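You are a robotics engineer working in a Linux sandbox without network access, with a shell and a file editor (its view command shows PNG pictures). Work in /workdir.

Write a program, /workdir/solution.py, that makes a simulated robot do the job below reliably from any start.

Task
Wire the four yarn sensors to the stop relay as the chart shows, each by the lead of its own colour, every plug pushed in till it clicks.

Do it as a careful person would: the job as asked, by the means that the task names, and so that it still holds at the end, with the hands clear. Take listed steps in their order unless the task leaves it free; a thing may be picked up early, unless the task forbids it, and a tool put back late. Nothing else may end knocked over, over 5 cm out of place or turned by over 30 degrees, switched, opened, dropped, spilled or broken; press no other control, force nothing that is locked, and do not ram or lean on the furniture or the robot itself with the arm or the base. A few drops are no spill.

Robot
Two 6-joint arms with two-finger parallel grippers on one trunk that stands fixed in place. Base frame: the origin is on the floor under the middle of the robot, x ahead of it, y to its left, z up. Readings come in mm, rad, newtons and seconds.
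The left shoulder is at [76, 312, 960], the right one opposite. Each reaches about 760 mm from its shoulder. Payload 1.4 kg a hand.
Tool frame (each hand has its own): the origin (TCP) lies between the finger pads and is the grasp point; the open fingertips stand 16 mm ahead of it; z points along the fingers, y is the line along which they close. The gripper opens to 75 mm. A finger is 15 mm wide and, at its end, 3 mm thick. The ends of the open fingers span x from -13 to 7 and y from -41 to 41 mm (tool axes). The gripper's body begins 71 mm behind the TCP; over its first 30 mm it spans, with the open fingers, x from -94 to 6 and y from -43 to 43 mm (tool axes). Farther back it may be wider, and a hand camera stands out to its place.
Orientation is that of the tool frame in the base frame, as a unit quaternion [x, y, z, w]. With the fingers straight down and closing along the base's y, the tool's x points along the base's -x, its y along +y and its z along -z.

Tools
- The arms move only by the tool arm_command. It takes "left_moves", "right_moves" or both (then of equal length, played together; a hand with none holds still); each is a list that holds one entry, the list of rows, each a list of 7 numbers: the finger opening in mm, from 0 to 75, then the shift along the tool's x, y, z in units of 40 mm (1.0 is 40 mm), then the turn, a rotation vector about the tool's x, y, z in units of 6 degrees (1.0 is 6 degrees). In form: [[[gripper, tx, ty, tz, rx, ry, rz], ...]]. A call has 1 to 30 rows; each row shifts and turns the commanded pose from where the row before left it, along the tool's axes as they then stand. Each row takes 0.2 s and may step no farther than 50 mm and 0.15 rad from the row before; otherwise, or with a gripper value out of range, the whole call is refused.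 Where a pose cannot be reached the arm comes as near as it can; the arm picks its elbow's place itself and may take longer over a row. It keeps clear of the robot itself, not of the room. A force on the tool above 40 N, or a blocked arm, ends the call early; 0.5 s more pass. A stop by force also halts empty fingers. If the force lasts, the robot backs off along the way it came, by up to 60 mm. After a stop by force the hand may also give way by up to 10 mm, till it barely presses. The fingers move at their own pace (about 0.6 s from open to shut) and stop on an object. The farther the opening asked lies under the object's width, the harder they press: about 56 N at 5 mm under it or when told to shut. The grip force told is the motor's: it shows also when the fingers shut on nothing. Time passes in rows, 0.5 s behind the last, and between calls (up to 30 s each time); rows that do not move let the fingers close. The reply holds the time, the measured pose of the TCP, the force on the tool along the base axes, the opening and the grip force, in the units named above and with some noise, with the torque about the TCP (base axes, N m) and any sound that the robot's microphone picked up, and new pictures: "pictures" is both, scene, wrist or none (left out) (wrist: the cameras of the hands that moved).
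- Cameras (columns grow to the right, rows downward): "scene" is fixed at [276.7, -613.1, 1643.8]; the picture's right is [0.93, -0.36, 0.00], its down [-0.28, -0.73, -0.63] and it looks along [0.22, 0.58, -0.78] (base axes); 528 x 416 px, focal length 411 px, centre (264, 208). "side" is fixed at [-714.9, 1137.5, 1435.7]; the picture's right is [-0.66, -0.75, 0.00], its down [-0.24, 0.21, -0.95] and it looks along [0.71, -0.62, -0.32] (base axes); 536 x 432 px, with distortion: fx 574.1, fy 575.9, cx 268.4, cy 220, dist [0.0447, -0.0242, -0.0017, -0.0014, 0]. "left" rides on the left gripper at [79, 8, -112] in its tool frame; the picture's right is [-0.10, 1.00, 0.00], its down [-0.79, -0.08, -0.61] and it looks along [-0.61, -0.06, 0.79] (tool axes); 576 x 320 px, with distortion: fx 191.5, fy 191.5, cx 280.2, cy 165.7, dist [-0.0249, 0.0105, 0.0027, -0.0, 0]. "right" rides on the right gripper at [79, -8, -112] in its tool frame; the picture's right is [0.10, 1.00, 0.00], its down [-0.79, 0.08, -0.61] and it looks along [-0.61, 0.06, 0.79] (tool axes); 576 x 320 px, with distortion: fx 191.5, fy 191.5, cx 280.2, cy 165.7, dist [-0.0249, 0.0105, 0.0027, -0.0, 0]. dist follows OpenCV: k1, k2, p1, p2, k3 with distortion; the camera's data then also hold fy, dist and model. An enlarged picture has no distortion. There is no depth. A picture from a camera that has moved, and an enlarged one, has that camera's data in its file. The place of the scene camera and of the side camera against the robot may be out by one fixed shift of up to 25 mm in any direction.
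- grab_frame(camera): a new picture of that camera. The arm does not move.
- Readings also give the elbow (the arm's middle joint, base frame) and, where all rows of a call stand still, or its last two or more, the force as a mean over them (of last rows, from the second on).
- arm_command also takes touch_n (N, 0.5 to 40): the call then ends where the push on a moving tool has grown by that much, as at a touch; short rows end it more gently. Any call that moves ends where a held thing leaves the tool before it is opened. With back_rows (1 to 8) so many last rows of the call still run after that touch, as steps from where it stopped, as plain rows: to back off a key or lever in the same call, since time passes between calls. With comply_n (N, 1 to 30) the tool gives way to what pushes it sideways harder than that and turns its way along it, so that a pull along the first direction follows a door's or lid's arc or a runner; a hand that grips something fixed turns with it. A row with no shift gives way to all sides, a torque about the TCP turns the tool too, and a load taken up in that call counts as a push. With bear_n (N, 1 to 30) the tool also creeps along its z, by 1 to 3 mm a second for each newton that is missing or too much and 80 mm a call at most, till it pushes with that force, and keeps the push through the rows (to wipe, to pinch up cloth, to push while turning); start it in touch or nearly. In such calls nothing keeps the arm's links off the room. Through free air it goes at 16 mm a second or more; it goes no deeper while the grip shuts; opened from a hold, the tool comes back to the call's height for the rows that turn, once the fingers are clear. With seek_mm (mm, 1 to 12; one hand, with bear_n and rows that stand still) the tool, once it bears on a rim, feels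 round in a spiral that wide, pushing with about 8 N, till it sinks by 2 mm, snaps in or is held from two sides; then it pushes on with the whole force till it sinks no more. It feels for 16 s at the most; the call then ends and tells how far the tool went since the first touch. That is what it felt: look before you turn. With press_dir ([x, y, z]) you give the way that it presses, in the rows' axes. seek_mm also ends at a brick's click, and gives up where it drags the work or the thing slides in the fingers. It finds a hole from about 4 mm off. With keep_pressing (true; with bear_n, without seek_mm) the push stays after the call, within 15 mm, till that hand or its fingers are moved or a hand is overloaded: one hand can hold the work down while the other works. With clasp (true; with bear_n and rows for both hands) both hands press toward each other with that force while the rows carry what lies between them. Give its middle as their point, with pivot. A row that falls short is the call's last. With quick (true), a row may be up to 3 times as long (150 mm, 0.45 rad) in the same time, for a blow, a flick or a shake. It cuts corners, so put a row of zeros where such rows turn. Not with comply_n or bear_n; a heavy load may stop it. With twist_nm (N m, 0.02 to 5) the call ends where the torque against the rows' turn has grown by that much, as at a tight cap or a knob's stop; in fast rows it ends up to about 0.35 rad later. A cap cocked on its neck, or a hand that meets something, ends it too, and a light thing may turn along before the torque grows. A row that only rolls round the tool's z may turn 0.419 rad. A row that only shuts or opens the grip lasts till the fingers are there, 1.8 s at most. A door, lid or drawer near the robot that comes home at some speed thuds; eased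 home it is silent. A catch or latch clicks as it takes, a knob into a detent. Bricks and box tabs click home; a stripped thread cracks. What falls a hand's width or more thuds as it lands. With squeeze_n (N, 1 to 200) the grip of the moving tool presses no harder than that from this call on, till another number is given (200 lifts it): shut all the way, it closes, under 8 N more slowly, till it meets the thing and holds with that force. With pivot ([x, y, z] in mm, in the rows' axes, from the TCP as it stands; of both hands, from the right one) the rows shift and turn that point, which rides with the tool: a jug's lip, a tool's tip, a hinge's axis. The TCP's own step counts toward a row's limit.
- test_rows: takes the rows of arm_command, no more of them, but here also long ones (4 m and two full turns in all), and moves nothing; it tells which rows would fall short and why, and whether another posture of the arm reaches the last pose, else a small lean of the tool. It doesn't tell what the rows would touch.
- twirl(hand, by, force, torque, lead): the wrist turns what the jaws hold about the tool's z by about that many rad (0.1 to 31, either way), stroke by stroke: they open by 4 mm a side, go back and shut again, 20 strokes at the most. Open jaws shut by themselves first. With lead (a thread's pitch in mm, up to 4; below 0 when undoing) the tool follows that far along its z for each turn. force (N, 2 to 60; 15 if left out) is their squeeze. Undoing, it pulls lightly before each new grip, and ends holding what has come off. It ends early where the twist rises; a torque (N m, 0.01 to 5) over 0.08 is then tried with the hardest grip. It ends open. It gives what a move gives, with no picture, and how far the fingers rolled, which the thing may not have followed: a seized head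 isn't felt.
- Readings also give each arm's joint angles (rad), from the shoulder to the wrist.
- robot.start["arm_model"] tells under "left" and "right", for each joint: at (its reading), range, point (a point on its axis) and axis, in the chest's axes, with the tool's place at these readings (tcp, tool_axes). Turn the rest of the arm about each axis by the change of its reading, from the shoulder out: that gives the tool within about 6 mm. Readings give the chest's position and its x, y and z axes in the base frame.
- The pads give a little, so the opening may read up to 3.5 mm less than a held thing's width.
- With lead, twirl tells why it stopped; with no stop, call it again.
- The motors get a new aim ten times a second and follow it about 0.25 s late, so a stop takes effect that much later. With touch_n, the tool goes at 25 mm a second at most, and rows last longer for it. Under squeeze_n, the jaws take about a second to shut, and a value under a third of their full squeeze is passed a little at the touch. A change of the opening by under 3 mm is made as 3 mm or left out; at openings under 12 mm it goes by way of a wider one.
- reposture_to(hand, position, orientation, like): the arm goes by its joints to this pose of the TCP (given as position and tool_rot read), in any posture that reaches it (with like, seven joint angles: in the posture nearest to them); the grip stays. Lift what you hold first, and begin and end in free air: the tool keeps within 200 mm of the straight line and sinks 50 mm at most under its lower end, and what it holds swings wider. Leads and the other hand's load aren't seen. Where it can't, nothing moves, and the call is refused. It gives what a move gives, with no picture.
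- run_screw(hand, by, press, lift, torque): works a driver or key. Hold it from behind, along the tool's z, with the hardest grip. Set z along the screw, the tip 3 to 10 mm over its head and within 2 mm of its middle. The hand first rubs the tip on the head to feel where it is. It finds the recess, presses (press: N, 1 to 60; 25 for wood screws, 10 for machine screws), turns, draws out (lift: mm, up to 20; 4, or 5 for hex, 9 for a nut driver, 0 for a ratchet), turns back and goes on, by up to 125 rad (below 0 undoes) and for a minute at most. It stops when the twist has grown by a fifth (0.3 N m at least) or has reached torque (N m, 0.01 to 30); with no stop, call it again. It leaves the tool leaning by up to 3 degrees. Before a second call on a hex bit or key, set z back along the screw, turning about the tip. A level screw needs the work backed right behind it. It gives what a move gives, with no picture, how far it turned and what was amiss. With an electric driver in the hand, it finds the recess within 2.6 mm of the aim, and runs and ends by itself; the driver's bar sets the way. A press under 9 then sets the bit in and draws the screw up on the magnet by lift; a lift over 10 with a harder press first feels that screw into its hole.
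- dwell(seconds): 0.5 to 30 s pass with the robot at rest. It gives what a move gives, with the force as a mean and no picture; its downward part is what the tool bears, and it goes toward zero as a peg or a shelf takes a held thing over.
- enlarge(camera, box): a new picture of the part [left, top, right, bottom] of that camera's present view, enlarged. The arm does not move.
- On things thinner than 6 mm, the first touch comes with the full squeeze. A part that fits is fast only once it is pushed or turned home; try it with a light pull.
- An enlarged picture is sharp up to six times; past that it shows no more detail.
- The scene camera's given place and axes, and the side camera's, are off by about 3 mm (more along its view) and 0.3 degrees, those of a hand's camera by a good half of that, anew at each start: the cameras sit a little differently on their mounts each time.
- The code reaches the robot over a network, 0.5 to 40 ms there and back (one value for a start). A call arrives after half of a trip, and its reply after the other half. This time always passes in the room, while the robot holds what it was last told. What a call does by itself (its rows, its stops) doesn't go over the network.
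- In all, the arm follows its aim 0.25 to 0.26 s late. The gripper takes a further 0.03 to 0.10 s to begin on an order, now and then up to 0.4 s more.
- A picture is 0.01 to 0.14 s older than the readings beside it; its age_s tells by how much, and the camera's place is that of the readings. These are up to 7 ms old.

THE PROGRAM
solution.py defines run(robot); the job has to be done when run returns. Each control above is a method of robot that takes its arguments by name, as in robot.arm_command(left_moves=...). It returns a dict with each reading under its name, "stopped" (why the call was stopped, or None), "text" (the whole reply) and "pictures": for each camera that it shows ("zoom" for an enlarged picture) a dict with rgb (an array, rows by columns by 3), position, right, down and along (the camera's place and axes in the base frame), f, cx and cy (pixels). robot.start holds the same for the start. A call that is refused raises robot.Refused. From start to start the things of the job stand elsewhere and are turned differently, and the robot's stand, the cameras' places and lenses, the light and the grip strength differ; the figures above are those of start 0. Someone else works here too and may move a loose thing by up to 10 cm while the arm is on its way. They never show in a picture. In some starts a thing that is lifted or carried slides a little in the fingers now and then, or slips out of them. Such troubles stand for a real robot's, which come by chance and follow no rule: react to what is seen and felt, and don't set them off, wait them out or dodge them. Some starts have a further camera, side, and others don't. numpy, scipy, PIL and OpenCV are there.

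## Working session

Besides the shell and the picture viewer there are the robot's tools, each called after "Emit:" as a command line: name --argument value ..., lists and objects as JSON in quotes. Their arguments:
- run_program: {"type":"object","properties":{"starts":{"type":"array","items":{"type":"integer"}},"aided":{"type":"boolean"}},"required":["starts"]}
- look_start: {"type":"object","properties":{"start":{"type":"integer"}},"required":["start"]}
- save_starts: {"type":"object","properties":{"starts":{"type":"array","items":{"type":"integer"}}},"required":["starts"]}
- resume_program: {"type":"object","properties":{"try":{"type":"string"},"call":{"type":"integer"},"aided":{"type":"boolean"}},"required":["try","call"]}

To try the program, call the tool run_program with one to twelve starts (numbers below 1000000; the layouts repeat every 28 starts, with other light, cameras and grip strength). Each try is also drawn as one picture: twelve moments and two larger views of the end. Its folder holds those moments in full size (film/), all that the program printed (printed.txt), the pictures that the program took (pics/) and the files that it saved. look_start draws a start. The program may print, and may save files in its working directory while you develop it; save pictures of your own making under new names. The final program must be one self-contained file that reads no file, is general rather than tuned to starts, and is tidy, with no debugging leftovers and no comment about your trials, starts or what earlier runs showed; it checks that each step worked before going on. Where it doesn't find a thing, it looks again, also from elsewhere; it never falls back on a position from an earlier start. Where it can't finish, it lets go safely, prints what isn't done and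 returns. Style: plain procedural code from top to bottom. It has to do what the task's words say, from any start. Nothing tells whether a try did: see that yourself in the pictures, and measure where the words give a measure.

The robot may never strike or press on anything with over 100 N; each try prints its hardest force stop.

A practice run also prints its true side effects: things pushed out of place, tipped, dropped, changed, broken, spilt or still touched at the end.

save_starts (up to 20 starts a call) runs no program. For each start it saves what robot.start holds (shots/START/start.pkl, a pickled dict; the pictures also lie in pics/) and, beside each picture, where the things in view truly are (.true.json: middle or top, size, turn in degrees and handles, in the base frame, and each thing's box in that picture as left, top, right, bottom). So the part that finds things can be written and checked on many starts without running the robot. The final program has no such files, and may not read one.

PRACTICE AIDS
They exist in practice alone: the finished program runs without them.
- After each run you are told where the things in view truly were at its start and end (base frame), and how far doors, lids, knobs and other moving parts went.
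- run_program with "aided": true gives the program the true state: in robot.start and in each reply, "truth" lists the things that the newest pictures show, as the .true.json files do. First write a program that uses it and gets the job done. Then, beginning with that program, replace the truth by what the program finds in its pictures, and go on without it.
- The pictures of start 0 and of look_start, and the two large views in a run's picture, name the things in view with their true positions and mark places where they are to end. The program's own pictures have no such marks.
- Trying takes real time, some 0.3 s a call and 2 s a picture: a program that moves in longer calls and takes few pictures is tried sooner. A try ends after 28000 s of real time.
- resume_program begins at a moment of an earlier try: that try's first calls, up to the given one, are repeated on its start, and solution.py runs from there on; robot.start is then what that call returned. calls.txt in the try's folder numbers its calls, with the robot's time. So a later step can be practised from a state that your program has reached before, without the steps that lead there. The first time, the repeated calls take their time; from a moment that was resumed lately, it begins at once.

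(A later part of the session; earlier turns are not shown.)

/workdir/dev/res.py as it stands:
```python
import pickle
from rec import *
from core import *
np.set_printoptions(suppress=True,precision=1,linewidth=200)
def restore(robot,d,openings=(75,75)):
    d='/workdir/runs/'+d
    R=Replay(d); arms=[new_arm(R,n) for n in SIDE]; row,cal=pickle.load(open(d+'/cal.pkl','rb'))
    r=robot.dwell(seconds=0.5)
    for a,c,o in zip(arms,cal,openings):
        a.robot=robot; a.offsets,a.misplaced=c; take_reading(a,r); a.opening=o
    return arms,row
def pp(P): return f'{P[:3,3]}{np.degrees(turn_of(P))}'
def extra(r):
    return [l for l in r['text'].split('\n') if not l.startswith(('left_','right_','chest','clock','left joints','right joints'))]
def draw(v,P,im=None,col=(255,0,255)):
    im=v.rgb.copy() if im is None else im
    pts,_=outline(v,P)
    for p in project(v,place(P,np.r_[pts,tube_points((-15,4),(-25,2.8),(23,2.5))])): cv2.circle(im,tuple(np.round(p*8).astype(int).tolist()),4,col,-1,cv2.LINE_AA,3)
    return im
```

View /workdir/dev/v/a.png

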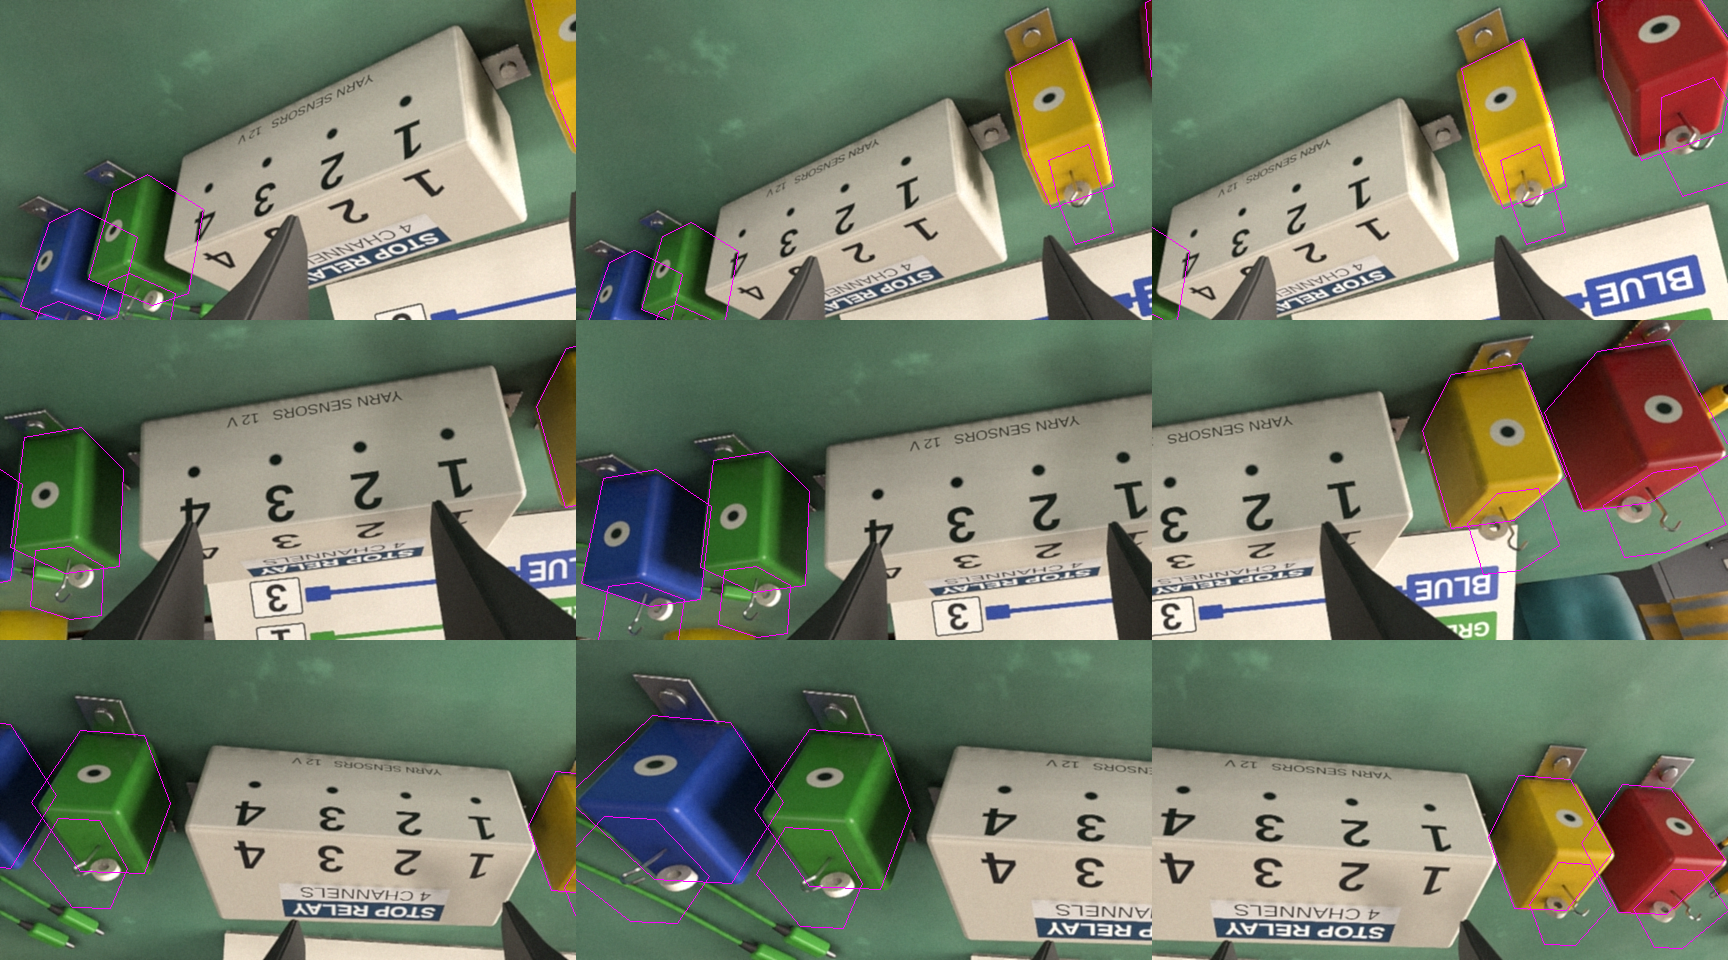

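View /workdir/dev/v/b.png

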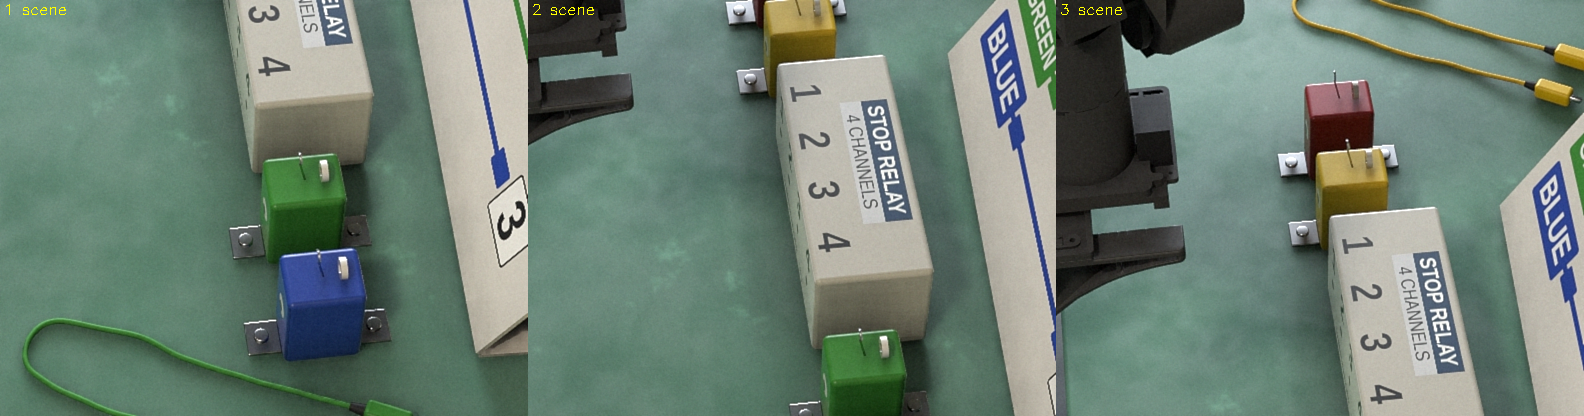

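```bash
cd /workdir; ls; wc -l dev/parts/*.py dev/trace.py; cat dev/parts/10_head.py dev/parts/20_geom.py dev/parts/30_move.py
```

```text
dev
pics
runs
shots
solution.py
start0
   54 dev/parts/10_head.py
   77 dev/parts/20_geom.py
   75 dev/parts/30_move.py
   79 dev/parts/40_see.py
  138 dev/parts/50_row.py
   44 dev/parts/55_chart.py
  135 dev/parts/60_plug.py
   63 dev/parts/70_clear.py
   71 dev/parts/75_survey.py
  142 dev/parts/80_pick.py
   70 dev/parts/85_insert.py
   99 dev/parts/90_run.py
   57 dev/trace.py
 1104 total
"""Wire the four yarn sensors to the stop relay as the chart shows.

Lengths are in mm.  A pose is a 4 x 4 matrix in the base frame.
"""
import itertools
from types import SimpleNamespace

import cv2
import numpy as np
from scipy import ndimage
from scipy.optimize import least_squares, linear_sum_assignment
from scipy.spatial import ConvexHull
from scipy.spatial.transform import Rotation

COLOURS = ("red", "yellow", "green", "blue")
SIDE = {"left": 1, "right": -1}
TABLE_Z = 740.0

# The row of sensors and relay: origin amid the sockets, x into them, y to the left, z up.
SOCKET_HEIGHT = 40.0
SENSOR_Y = {"red": 228.0, "yellow": 154.0, "green": -154.0, "blue": -228.0}
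CHANNEL_Y = {1: 67.5, 2: 22.5, 3: -22.5, 4: -67.5}
# Dark marks on its front: the eight holes, then the middles of the relay's four numerals.
MARKS = np.array([[0.0, y, 0.0] for y in (*CHANNEL_Y.values(), *SENSOR_Y.values())]
                 + [[0.95, 67.55, 24.15], [0.95, 22.65, 24.75], [0.95, -23.1, 25.15], [0.95, -68.3, 24.95]])
MARK_AREA = np.array([35.0] * 8 + [125.0, 147.0, 147.0, 152.0])

# A plug: origin amid its square body, x toward the pin, z up.
BODY_HALF = np.array([15.0, 6.5, 6.5])
BODY_ROUNDING = 2.9
PIN_TIP = 25.0
BOOT_END = -25.0

# The chart's face: origin amid its lower edge, y to the left, z up the sheet.
CHART_LEAN = np.radians(27)
CHART_CORNERS = [(x, y, z) for x, z in ((0, 0), (0, 297), (172, 88)) for y in (-210, 210)]
CHART_LINES_Z = (201.0, 153.3, 105.7, 58.0)
CHART_NUMERAL_Y = -139.0
NUMERALS = {1: "..###.. #####.. ...##.. ...##.. ...##.. ...##.. ...##.. #######",
            2: ".#####. ##...## .....## ....##. ..###.. .##.... ##..... #######",
            3: ".#####. ##...## .....## ..####. ....### .....## ##...## .#####.",
            4: "...###. ..####. ..#.##. .#..##. #...##. ####### ....##. ....##."}

# The hand, in the tool's frame, and how stiffly the joints hold their aim (N mm a rad).
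FINGERTIP = np.array([7.0, 0.0, 16.0])
GRIP_OPENING = 27.0
STIFFNESS = np.array([80, 80, 80, 80, 9.5, 9.5, 9.5]) * 1000

# Where the left hand looks for plugs (x, y, z, yaw, tilt in the row's frame) and the area that it searches.
STATIONS = (((-50, 380, 300, 0, 22), (10, 170), (330, 590)),
            ((-120, 360, 230, 0, 6), (-200, 130), (60, 590)),
            ((-120, 100, 230, 0, 6), (-200, -120), (0, 300)),
            ((60, 250, 280, 0, 18), (40, 60), (330, 450)),
            ((-40, 470, 260, -20, 25), (0, 100), (400, 590)))


# ---------------------------------------------------------------- geometry

def pose_of(position=(0, 0, 0), turn=(0, 0, 0)):
    """The pose with this position and rotation vector."""
    pose = np.eye(4)
    pose[:3, :3] = cv2.Rodrigues(np.array(turn, float))[0]
    pose[:3, 3] = position
    return pose


def level_pose(position, yaw):
    return pose_of(position, (0, 0, yaw))


def hand_pose(position, yaw, tilt):
    """A tool pose with the fingers down, then tilted forward by `tilt` degrees toward `yaw`."""
    return level_pose(position, yaw) @ pose_of(turn=(0, np.radians(180 - tilt), 0))


def place(pose, points):
    return np.asarray(points, float) @ pose[:3, :3].T + pose[:3, 3]


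def local(pose, points):
    return (np.asarray(points, float) - pose[:3, 3]) @ pose[:3, :3]


def turn_of(pose):
    return Rotation.from_matrix(pose[:3, :3]).as_rotvec()


def yaw_of(pose):
    return np.arctan2(-pose[0, 1], pose[1, 1])


def between(start, end, share):
    """The pose this share of the straight way from start to end."""
    step = np.linalg.inv(start) @ end
    return start @ pose_of(share * step[:3, 3], share * turn_of(step))


def forward(arm, angles):
    """The tool's pose at these joint angles, with the joints' axes and points."""
    model, link = arm.model, arm.chest
    axes, points = [], []
    for axis, point, turn in zip(model["axis"], model["point"], angles - model["at"]):
        axes.append(link[:3, :3] @ axis)
        points.append(place(link, point))
        joint = pose_of(turn=np.multiply(axis, turn))
        joint[:3, 3] = point - joint[:3, :3] @ point
        link = link @ joint
    tool = pose_of(model["tcp"], turn_of(np.transpose(model["tool_axes"])))
    return link @ tool, np.array(axes), np.array(points)


def inverse(arm, pose):
    """Joint angles that put the tool at this pose, or None if it is out of easy reach."""
    angles = np.array(arm.model["at"])
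    low, high = np.transpose(arm.model["range"])
    spare = np.array([0.05, 0.05, 0.0, 0.25, 0.05, 0.05, 0.08])
    for _ in range(25):
        now, axes, points = forward(arm, angles)
        miss = np.r_[pose[:3, 3] - now[:3, 3], 200 * turn_of(pose @ np.linalg.inv(now))]
        if np.linalg.norm(miss) < 0.3:
            return angles
        slope = np.r_[np.cross(axes, now[:3, 3] - points).T, 200 * axes.T]
        step = np.linalg.solve(slope.T @ slope + 25 * np.eye(7), slope.T @ miss)
        angles = np.clip(angles + step / max(1, abs(step).max() / 0.5), low + spare, high - spare)
    return None


def hidden_error(arm, angles):
    """The motion that takes the tool from where the motors read it to where it truly is."""
    tool, axes, _ = forward(arm, angles)
    return pose_of(tool[:3, 3] + arm.misplaced, arm.offsets @ axes) @ pose_of(-tool[:3, 3])


# ---------------------------------------------------------------- moving

def new_arm(robot, name):
    start = robot.start
    arm = SimpleNamespace(
        robot=robot, name=name, side=SIDE[name], model=start["arm_model"][name],
        chest=pose_of(start["chest position"], turn_of(np.transpose(start["chest axes"]))),
        offsets=np.zeros(7), misplaced=np.zeros(3), opening=75.0)
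    take_reading(arm, start)
    arm.home = arm.read
    arm.lens = start["pictures"][name]
    arm.camera = np.linalg.inv(arm.read) @ given_pose(arm.lens)
    return arm


def take_reading(arm, reply):
    arm.read = pose_of(reply[arm.name + "_position"],
                       Rotation.from_quat(reply[arm.name + "_tool_rot"]).as_rotvec())
    arm.angles = np.array(reply[arm.name + "_joint angles"])
    arm.width = reply[arm.name + "_grip_width"]
    arm.force = np.array(reply[arm.name + "_wrist_force"])


def tool_pose(arm):
    return hidden_error(arm, arm.angles) @ arm.read


def shift(arm, step, pace=30.0, rest=0, **options):
    """Move the tool by `step`, a pose in its own axes, at `pace` mm a row; gives the reply."""
    count = np.ceil(max(np.linalg.norm(step[:3, 3]) / pace, np.linalg.norm(turn_of(step)) / 0.13, 1))
    poses = [between(np.eye(4), step, s) for s in np.linspace(0, 1, min(int(count), 30 - rest) + 1)]
    rows = []
    for before, after in zip(poses, poses[1:]):
        row = np.linalg.inv(before) @ after
        rows.append(np.r_[arm.opening, row[:3, 3] / 40, np.degrees(turn_of(row)) / 6].tolist())
    rows += [[float(arm.opening)] + [0.0] * 6] * rest
    reply = arm.robot.arm_command(**{arm.name + "_moves": [rows]}, **options)
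    take_reading(arm, reply)
    return reply


def move(arm, pose, **options):
    """Move the tool straight to a true pose; gives the reply."""
    angles = inverse(arm, pose)
    aim = np.linalg.inv(hidden_error(arm, arm.angles if angles is None else angles - arm.offsets)) @ pose
    return shift(arm, np.linalg.inv(arm.read) @ aim, **options)


def settle(arm, pose, within=1.0, tries=4):
    """Work against the joints' friction till the tool is this near the pose."""
    for _ in range(tries):
        if np.linalg.norm(tool_pose(arm)[:3, 3] - pose[:3, 3]) < within:
            return
        move(arm, pose, pace=8)


def change_push(arm, angles, hold, before, after):
    """Go from pushing with `before` newtons along the held plug to `after`; gives the reply.

    The joints give way like springs, so each is aimed past `angles` by as much as it will give.
    """
    tool, axes, points = forward(arm, angles)
    plug = tool @ np.linalg.inv(hold)
    give = np.cross(axes, plug[:3, 3] - points) @ plug[:3, 0] / STIFFNESS
    start, end = (forward(arm, angles + give * force)[0] for force in (before, after))
    return shift(arm, np.linalg.inv(start) @ end, pace=9, rest=1)


def set_fingers(arm, opening, wait=True):
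    """Open or shut the fingers, now or during the next move."""
    arm.opening = opening
    if wait:
        shift(arm, np.eye(4), rest=2)
```

```bash
cd /workdir; cat dev/parts/40_see.py dev/parts/50_row.py dev/parts/60_plug.py
```

```text
# ---------------------------------------------------------------- pictures

def given_pose(picture):
    axes = np.transpose([picture["right"], picture["down"], picture["along"]])
    return pose_of(picture["position"], turn_of(axes))


def view_of(picture, pose):
    return SimpleNamespace(rgb=picture["rgb"], pose=pose, f=picture["f"],
                           centre=np.array([picture["cx"], picture["cy"]]) - 0.5)


def project(view, points):
    seen = local(view.pose, points)
    return view.f * seen[..., :2] / np.maximum(seen[..., 2:], 1.0) + view.centre


def on_level(view, pixel, height):
    """The point at this height that a pixel shows."""
    ray = view.pose[:3, :3] @ np.append((pixel - view.centre) / view.f, 1)
    return view.pose[:3, 3] + ray * (height - view.pose[2, 3]) / ray[2]


def sample(image, pixels):
    """The image at a grid of pixel positions; black outside it."""
    pixels = np.clip(pixels, -9, 9999).astype(np.float32)
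    return cv2.remap(image, pixels[..., 0], pixels[..., 1], cv2.INTER_LINEAR)


def enlarged(arm, box):
    picture = arm.robot.enlarge(camera=arm.name, box=[int(round(b)) for b in box])["pictures"]["zoom"]
    arm.read = given_pose(picture) @ np.linalg.inv(arm.camera)
    return view_of(picture, hidden_error(arm, arm.angles) @ given_pose(picture))


def look_at(arm, points, least_zoom=1.0):
    """Enlarged views of the hand's camera that between them cover these points."""
    size = np.array(arm.lens["rgb"].shape[1::-1])
    whole = view_of(arm.lens, tool_pose(arm) @ arm.camera)
    pixels = np.clip(project(whole, points), 0, size)
    low, high = pixels.min(0), pixels.max(0)
    half = size / np.clip(min(size / (high - low + 1)), least_zoom, 6.0) / 2
    middles = []
    for first, last, reach, limit in zip(low, high, half, size):
        count = 1 + int(np.ceil(max(last - first - 2 * reach, 0) / (1.6 * reach)))
        spread = np.linspace(first + reach, last - reach, count) if count > 1 else [(first + last) / 2]
        middles.append(np.clip(spread, reach, limit - reach))
    return [enlarged(arm, np.r_[middle - half, middle + half]) for middle in itertools.product(*middles)]


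def corners(low, high):
    return np.array(list(itertools.product(*zip(low, high))), float)


def colourfulness(rgb, colour):
    """How purely each pixel has this colour: about 0.7 on a plug, under 0.25 on the bench."""
    r, g, b = np.moveaxis(np.asarray(rgb, np.float32), -1, 0)
    excess = {"red": lambda: r - np.maximum(g, b) - np.maximum(g - b, 0),
              "yellow": lambda: np.minimum(r, g) - b,
              "green": lambda: g - np.maximum(r, b),
              "blue": lambda: b - np.maximum(r, g)}[colour]()
    return excess / (np.maximum(np.maximum(r, g), b) + 8)


def plan_view(views, low, high):
    """Views from one place, joined into one that looks straight down with a pixel to the mm of bench."""
    eye = views[0].pose[:3, 3]
    x, y = np.meshgrid(np.arange(high[0], low[0], -1.0), np.arange(high[1], low[1], -1.0), indexing="ij")
    ground = np.dstack([x, y, np.full(x.shape, TABLE_Z + 2)])
    total = 0
    for view in views:
        covered = np.dstack([view.rgb, np.ones(view.rgb.shape[:2])]).astype(np.float32)
        total = total + sample(covered, project(view, ground))
    return SimpleNamespace(rgb=total[..., :3] / np.maximum(total[..., 3:], 1e-3),
                           pose=pose_of(eye, np.array([1, -1, 0]) * np.pi / np.sqrt(2)),
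                           f=eye[2] - TABLE_Z - 2, centre=np.array([high[1] - eye[1], high[0] - eye[0]]),
                           ground=ground)


# ---------------------------------------------------------------- the sensors and the relay

def rough_row(view):
    """The row's pose from the colours of its four sensors, and how well they were seen."""
    x, y, yaw = np.meshgrid(np.arange(380, 640, 4.0), np.arange(-200, 201, 4.0), np.radians(np.arange(-24, 25)))
    score = 0
    for colour, along in SENSOR_Y.items():
        image = cv2.GaussianBlur(np.clip(colourfulness(view.rgb, colour) * 5 - 1.25, 0, 1), (0, 0), 1.0)
        for depth, aside in corners((10, along - 10), (38, along + 10)):
            top = np.stack([x + depth * np.cos(yaw) - aside * np.sin(yaw),
                            y + depth * np.sin(yaw) + aside * np.cos(yaw), np.full(x.shape, TABLE_Z + 70)], -1)
            for drop in (0, 45):
                score = score + sample(image, project(view, top - (0, 0, drop)).reshape(len(x), -1, 2)) / 32
    best = score.reshape(x.shape) > score.max() - 0.02
    return level_pose((x[best].mean(), y[best].mean(), TABLE_Z + SOCKET_HEIGHT), yaw[best].mean()), score.max()


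def dark_spots(view, row):
    """Dark spots on a light ground in the plane of the row's front: y, z, area, roundness."""
    scale = 3
    y, z = np.meshgrid(np.arange(-300, 300, 1 / scale), np.arange(-70, 90, 1 / scale))
    pixels = project(view, place(row, np.dstack([0 * y, y, z])))
    rgb = sample(cv2.GaussianBlur(view.rgb.astype(np.float32), (0, 0), 0.7), pixels)
    grey = rgb.min(2)
    ground = cv2.morphologyEx(grey, cv2.MORPH_CLOSE, cv2.getStructuringElement(cv2.MORPH_ELLIPSE, (37, 37)))
    labels, _ = ndimage.label((grey < 0.6 * ground) & (ground > 30))
    spots = []
    for number, box in enumerate(ndimage.find_objects(labels), 1):
        inside = labels[box] == number
        area = inside.sum() / scale ** 2
        if 20 < area < 260 and np.percentile(rgb[box][inside].max(1) / ground[box][inside], 70) < 0.65:
            spot = np.array([y[box][inside], z[box][inside]])
            spots.append([*spot.mean(1), area, area / (2 * np.pi * spot.var(1).sum())])
    return np.reshape(spots, (-1, 4))


def pair_marks(spots, slack):
    """Index pairs (spot, mark) under the best turn, stretch and shift (up to `slack`) of the spots."""
    found, marks = spots[:, 0] + 1j * spots[:, 1], MARKS[:, 1] + 1j * MARKS[:, 2]
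    alike = (abs(np.log(spots[:, 2:3] / MARK_AREA)) < 0.3 + slack / 300) \
        & ((spots[:, 3:] > 0.93) == (MARKS[:, 2] == 0))
    options = np.argwhere(alike & (abs(found[:, None] - marks) < slack))
    best, best_score = np.zeros((0, 2), int), 0
    for (a, m), (b, n) in itertools.combinations(options, 2):
        if a == b or m == n:
            continue
        stretch = (marks[n] - marks[m]) / (found[b] - found[a])
        if abs(stretch - 1) < 0.03 + slack / 350:
            miss = abs(((found - found[a]) * stretch + marks[m])[:, None] - marks)
            near = alike & (miss < 2 + slack / 20)
            score = (1 - miss[near] / 12).sum() - abs(stretch - 1)
            if score > best_score:
                best, best_score = np.argwhere(near), score
    return best


def sight_marks(views, row, slack):
    """Sightings (view, marks in the row's frame, their pixels) for each view that shows some."""
    sightings = []
    for view in views:
        spots = dark_spots(view, row)
        spot, mark = pair_marks(spots, slack).T
        if len(spot):
            pixels = project(view, place(row, np.insert(spots[spot, :2], 0, 0, axis=1)))
            sightings.append((view, MARKS[mark], pixels))
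    return sightings


def sighting_misses(sightings, row):
    """How far the marks lie from where they were seen, in units of a sighting's usual error."""
    misses = []
    for view, marks, pixels in sightings:
        points = place(row, marks)
        usual = 0.2 + np.where(marks[:, 2:] == 0, 0.08, 0.2) * view.f / local(view.pose, points)[:, 2:]
        misses.append((project(view, points) - pixels) / usual)
    return np.concatenate(misses).ravel()


def fit_row(sightings, row, slack):
    """The row's pose as these sightings show it."""
    middle = pose_of(np.concatenate([marks for _, marks, _ in sightings]).mean(0))
    spread = np.repeat([slack / 3, slack / 1000], 3)

    def moved(change):
        return row @ middle @ pose_of(*(change * spread).reshape(2, 3)) @ np.linalg.inv(middle)

    fit = least_squares(lambda change: np.r_[sighting_misses(sightings, moved(change)), change],
                        np.zeros(6), loss="soft_l1")
    return moved(fit.x)


def study_row(arm, row):
    """The row's pose as the hand's camera sees it; None unless the whole relay is in view."""
    sightings = sight_marks(look_at(arm, place(row, corners((0, -140, -40), (0, 140, 70)))), row, 70)
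    if not sightings or len(sightings[0][1]) < 7:
        return None
    seen = fit_row(sightings, row, 70)
    sightings += sight_marks(look_at(arm, place(seen, corners((0, -245, 0), (0, 245, 20))), 2.4), seen, 15)
    return fit_row(sightings, seen, 70)


def reconcile(arms, looks, row):
    """The row's true pose from the looks at it; also sets what each arm's readings are out by."""
    def apply(change):
        for arm, values in zip(arms, change[3:].reshape(len(arms), -1)):
            arm.offsets, arm.misplaced = np.radians(2.5) * values[:7], 4 * values[7:]
        return row @ level_pose((15 * change[0], 15 * change[1], 0), np.radians(0.8) * change[2])

    def misses(change):
        true_row, out = apply(change), [change]
        for arm, angles, read, seen in looks:
            miss = np.linalg.inv(hidden_error(arm, angles) @ read) @ true_row @ np.linalg.inv(seen) @ read
            out += [miss[:3, 3] / 2, turn_of(miss) / np.radians(0.3)]
        return np.concatenate(out)

    return apply(least_squares(misses, np.zeros(3 + 10 * len(arms)), loss="soft_l1", f_scale=2).x)


def calibrate(arms, row):
    """Look at the relay with each hand from several sides; gives the row's true pose, or None."""
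    looks = []
    for arm in arms:
        home, own = tool_pose(arm), []
        for back, aside, up, yaw, tilt in ((70, 130, 130, -20, 25), (90, 20, 90, 0, 35), (45, 30, 140, 15, 20),
                                           (110, 60, 150, 0, 35), (80, -20, 130, 0, 35)):
            move(arm, row @ hand_pose((-back, arm.side * aside, up), arm.side * np.radians(yaw), tilt), rest=2)
            seen = study_row(arm, row)
            if seen is not None:
                own.append((arm, arm.angles, arm.read, seen))
            if len(own) == 3:
                break
        move(arm, home)
        if not own:
            return None
        looks += own
    return reconcile(arms, looks, row)


# ---------------------------------------------------------------- the plugs

def body_points():
    """Points on the rounded corners of a plug's body."""
    ways = np.array([way for way in itertools.product(range(5), repeat=3) if sum(way) == 4], float)
    ways /= np.linalg.norm(ways, axis=1, keepdims=True)
    return (corners((-1, -1, -1), (1, 1, 1))[:, None] * (BODY_HALF + BODY_ROUNDING * (ways - 1))).reshape(-1, 3)


def tube_points(*rings):
    """Points on rings (x, radius) round a plug's axis."""
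    return np.array([(x, radius * np.cos(a), radius * np.sin(a))
                     for x, radius in rings for a in np.radians(np.arange(0, 360, 30))])


def silhouette(pixels, shape):
    """A mask of the convex hull of these pixel positions."""
    mask = np.zeros(shape, np.uint8)
    hull = cv2.convexHull(np.round(np.clip(pixels, -5000, 5000) * 8).astype(np.int32))
    return cv2.fillConvexPoly(mask, hull, 1, shift=3) > 0


def widen(mask, radius):
    disc = cv2.getStructuringElement(cv2.MORPH_ELLIPSE, (2 * radius + 1, 2 * radius + 1))
    return cv2.dilate(mask.astype(np.uint8), disc) > 0


def lying_plugs(plan, colour, allowed):
    """Poses of this colour's plugs in a plan view: a coloured block, bare bench round it, a dark boot."""
    tinted = np.clip((colourfulness(plan.rgb, colour) - 0.22) / 0.2, 0, 1)
    light = plan.rgb.max(2)
    dark = np.clip(1.4 * (1 - light / (cv2.morphologyEx(light, cv2.MORPH_CLOSE, np.ones((19, 19))) + 1)), 0, 1)
    layers = (tinted, dark * (1 - tinted))
    thickness = cv2.distanceTransform(((tinted > 0.5) & allowed).astype(np.uint8), cv2.DIST_L2, 5)
    peaks = np.argwhere((thickness > 4.5) & (thickness == ndimage.maximum_filter(thickness, 9)))
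    body, boot = body_points(), tube_points((-BODY_HALF[0], 3.2), (BOOT_END, 2.0))
    cord = tube_points((BOOT_END - 2, 1.5), (BOOT_END - 10, 1.5))
    found, tried, half, reach = [], [], 45, 14
    for peak in peaks[:, ::-1]:
        if any(abs(peak - other).max() < 8 for other in tried):
            continue
        tried.append(peak)
        windows = [cv2.getRectSubPix(layer, (2 * (half + reach) + 1,) * 2, peak.tolist()) for layer in layers]
        middle = on_level(plan, peak, TABLE_Z + BODY_HALF[2])
        for yaw in np.radians(np.arange(-180, 180, 7.5)):
            block, neck, tail = (silhouette(project(plan, place(level_pose(middle, yaw), part)) - peak + half,
                                            (2 * half + 1,) * 2) for part in (0.93 * body, boot, cord))
            neck, around = neck & ~block, widen(block, 5) & ~widen(block, 1)
            patterns = (block / block.sum() - 0.8 * around / around.sum() + 0.25 * tail / max(tail.sum(), 1)
                        - 0.3 * neck / max(neck.sum(), 1), 0.5 * neck / max(neck.sum(), 1))
            score = sum(cv2.matchTemplate(window, pattern.astype(np.float32), cv2.TM_CCORR)
                        for window, pattern in zip(windows, patterns))
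            _, best, _, where = cv2.minMaxLoc(score)
            found.append((best, level_pose(on_level(plan, peak + where - reach, middle[2]), yaw)))
    plugs = []
    for score, pose in sorted(found, key=lambda entry: -entry[0]):
        if score > 1.0 and all(np.linalg.norm(local(pose, other[:3, 3]) / (24, 11, 11)) > 1 for _, other in plugs):
            plugs.append((score, pose))
    return plugs


def outline(view, plug):
    """Evenly spread points (in the plug's frame) on the outline of its body, with their image normals."""
    body = body_points()
    pixels = project(view, place(plug, body))
    ring = cv2.convexHull(pixels.astype(np.float32), returnPoints=False)[:, 0]
    ring = np.append(ring, ring[0])
    sides = np.diff(pixels[ring], axis=0)
    lengths = np.linalg.norm(sides, axis=1)
    run = np.append(0, np.cumsum(lengths))
    stations = (np.arange(120) + 0.5) / 120 * run[-1]
    side = np.searchsorted(run, stations) - 1
    points = np.transpose([np.interp(stations, run, body[ring, axis]) for axis in range(3)])
    normals = sides[side, ::-1] * (1, -1) / lengths[side, None]
    boot = tube_points((-BODY_HALF[0], 5.0), (BOOT_END, 3.8), (BOOT_END - 12, 3.8))
    hidden = silhouette(project(view, place(plug, boot)), view.rgb.shape[:2]).astype(np.float32)
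    free = sample(hidden, project(view, place(plug, points))[None])[0] < 0.5
    return points[free], normals[free]


def edge_offsets(rgb, colour, pixels, normals, reach, scale):
    """How far along each normal (in pixels) the colour ends in a sharp edge, and how clear that edge is."""
    band = max(4, int(2 * 1.6 * scale))
    steps = np.arange(-int(2 * reach * scale) - band, int(2 * reach * scale) + band + 1) / 2
    lines = pixels[:, None] + steps[:, None] * normals[:, None]
    across = sample(rgb, lines)
    tint = np.clip((colourfulness(across, colour) - 0.15) / 0.35, 0, 1)
    inner = ndimage.maximum_filter1d(tint, band, origin=(band - 1) // 2)
    outer = np.roll(ndimage.uniform_filter1d(tint, band // 2), -band // 4 - 3, axis=1)
    change = np.linalg.norm(np.gradient(np.sqrt(across + 20), axis=1), axis=2)
    clarity = change * np.clip(inner - outer, 0, 0.4) / 0.4 * (1 - 0.3 * abs(steps) / steps[-1])
    at = band + np.argmax(clarity[:, band:-band], axis=1)
    each, near = np.arange(len(at)), at[:, None] + np.arange(-3, 4)
    weights = np.maximum(change[each[:, None], near] - 0.6 * change[each, at, None], 0) + 1e-6
    ends = lines[each, at + 4]
    framed = np.all((ends > 1) & (ends < np.array(rgb.shape[1::-1]) - 2), axis=1)
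    return np.average(steps[near], 1, weights), (clarity[each, at] > 0.1) & framed


def fit_plug(view, colour, guess, spread, tool=None):
    """A plug's pose from its outline, and the share of the outline that agrees with the picture.

    `spread` tells how far off the guess may be along (mm) and about (degrees) the plug's axes.
    `tool` is the pose of a hand that holds it, whose fingers hide its sides.
    """
    rgb = cv2.GaussianBlur(view.rgb.astype(np.float32), (0, 0), 0.9)
    scale = view.f / local(view.pose, guess[:3, 3])[2]
    spread = np.r_[spread[:3], np.radians(spread[3:])]
    change = np.zeros(6)

    def moved(change):
        return guess @ pose_of(*(change * spread).reshape(2, 3))

    for reach in (5.0, 4.0, 2.5, 1.5, 0.8, 0.8):
        points, normals = outline(view, moved(change))
        if tool is not None:
            free = (abs(points[:, 1]) < 5.3) | (local(tool, place(moved(change), points))[:, 0] > FINGERTIP[0] + 2)
            points, normals = points[free], normals[free]
        if len(points) < 20:
            return guess, 0.0
        pixels = project(view, place(moved(change), points))
        offsets, clear = edge_offsets(rgb, colour, pixels, normals, reach, scale)
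        usual = max(0.1 * reach * scale, 0.4)

        def gaps(change):
            return ((project(view, place(moved(change), points)) - pixels) * normals).sum(1) - offsets

        def misses(change):
            gap = gaps(change)[clear] / usual
            return np.r_[0.6 * np.sign(gap) * np.sqrt(np.log1p(gap ** 2)), change]

        change = least_squares(misses, change, max_nfev=15).x
    return moved(change), np.mean(clear & (abs(gaps(change)) < max(0.3 * scale, 1.2)))
```

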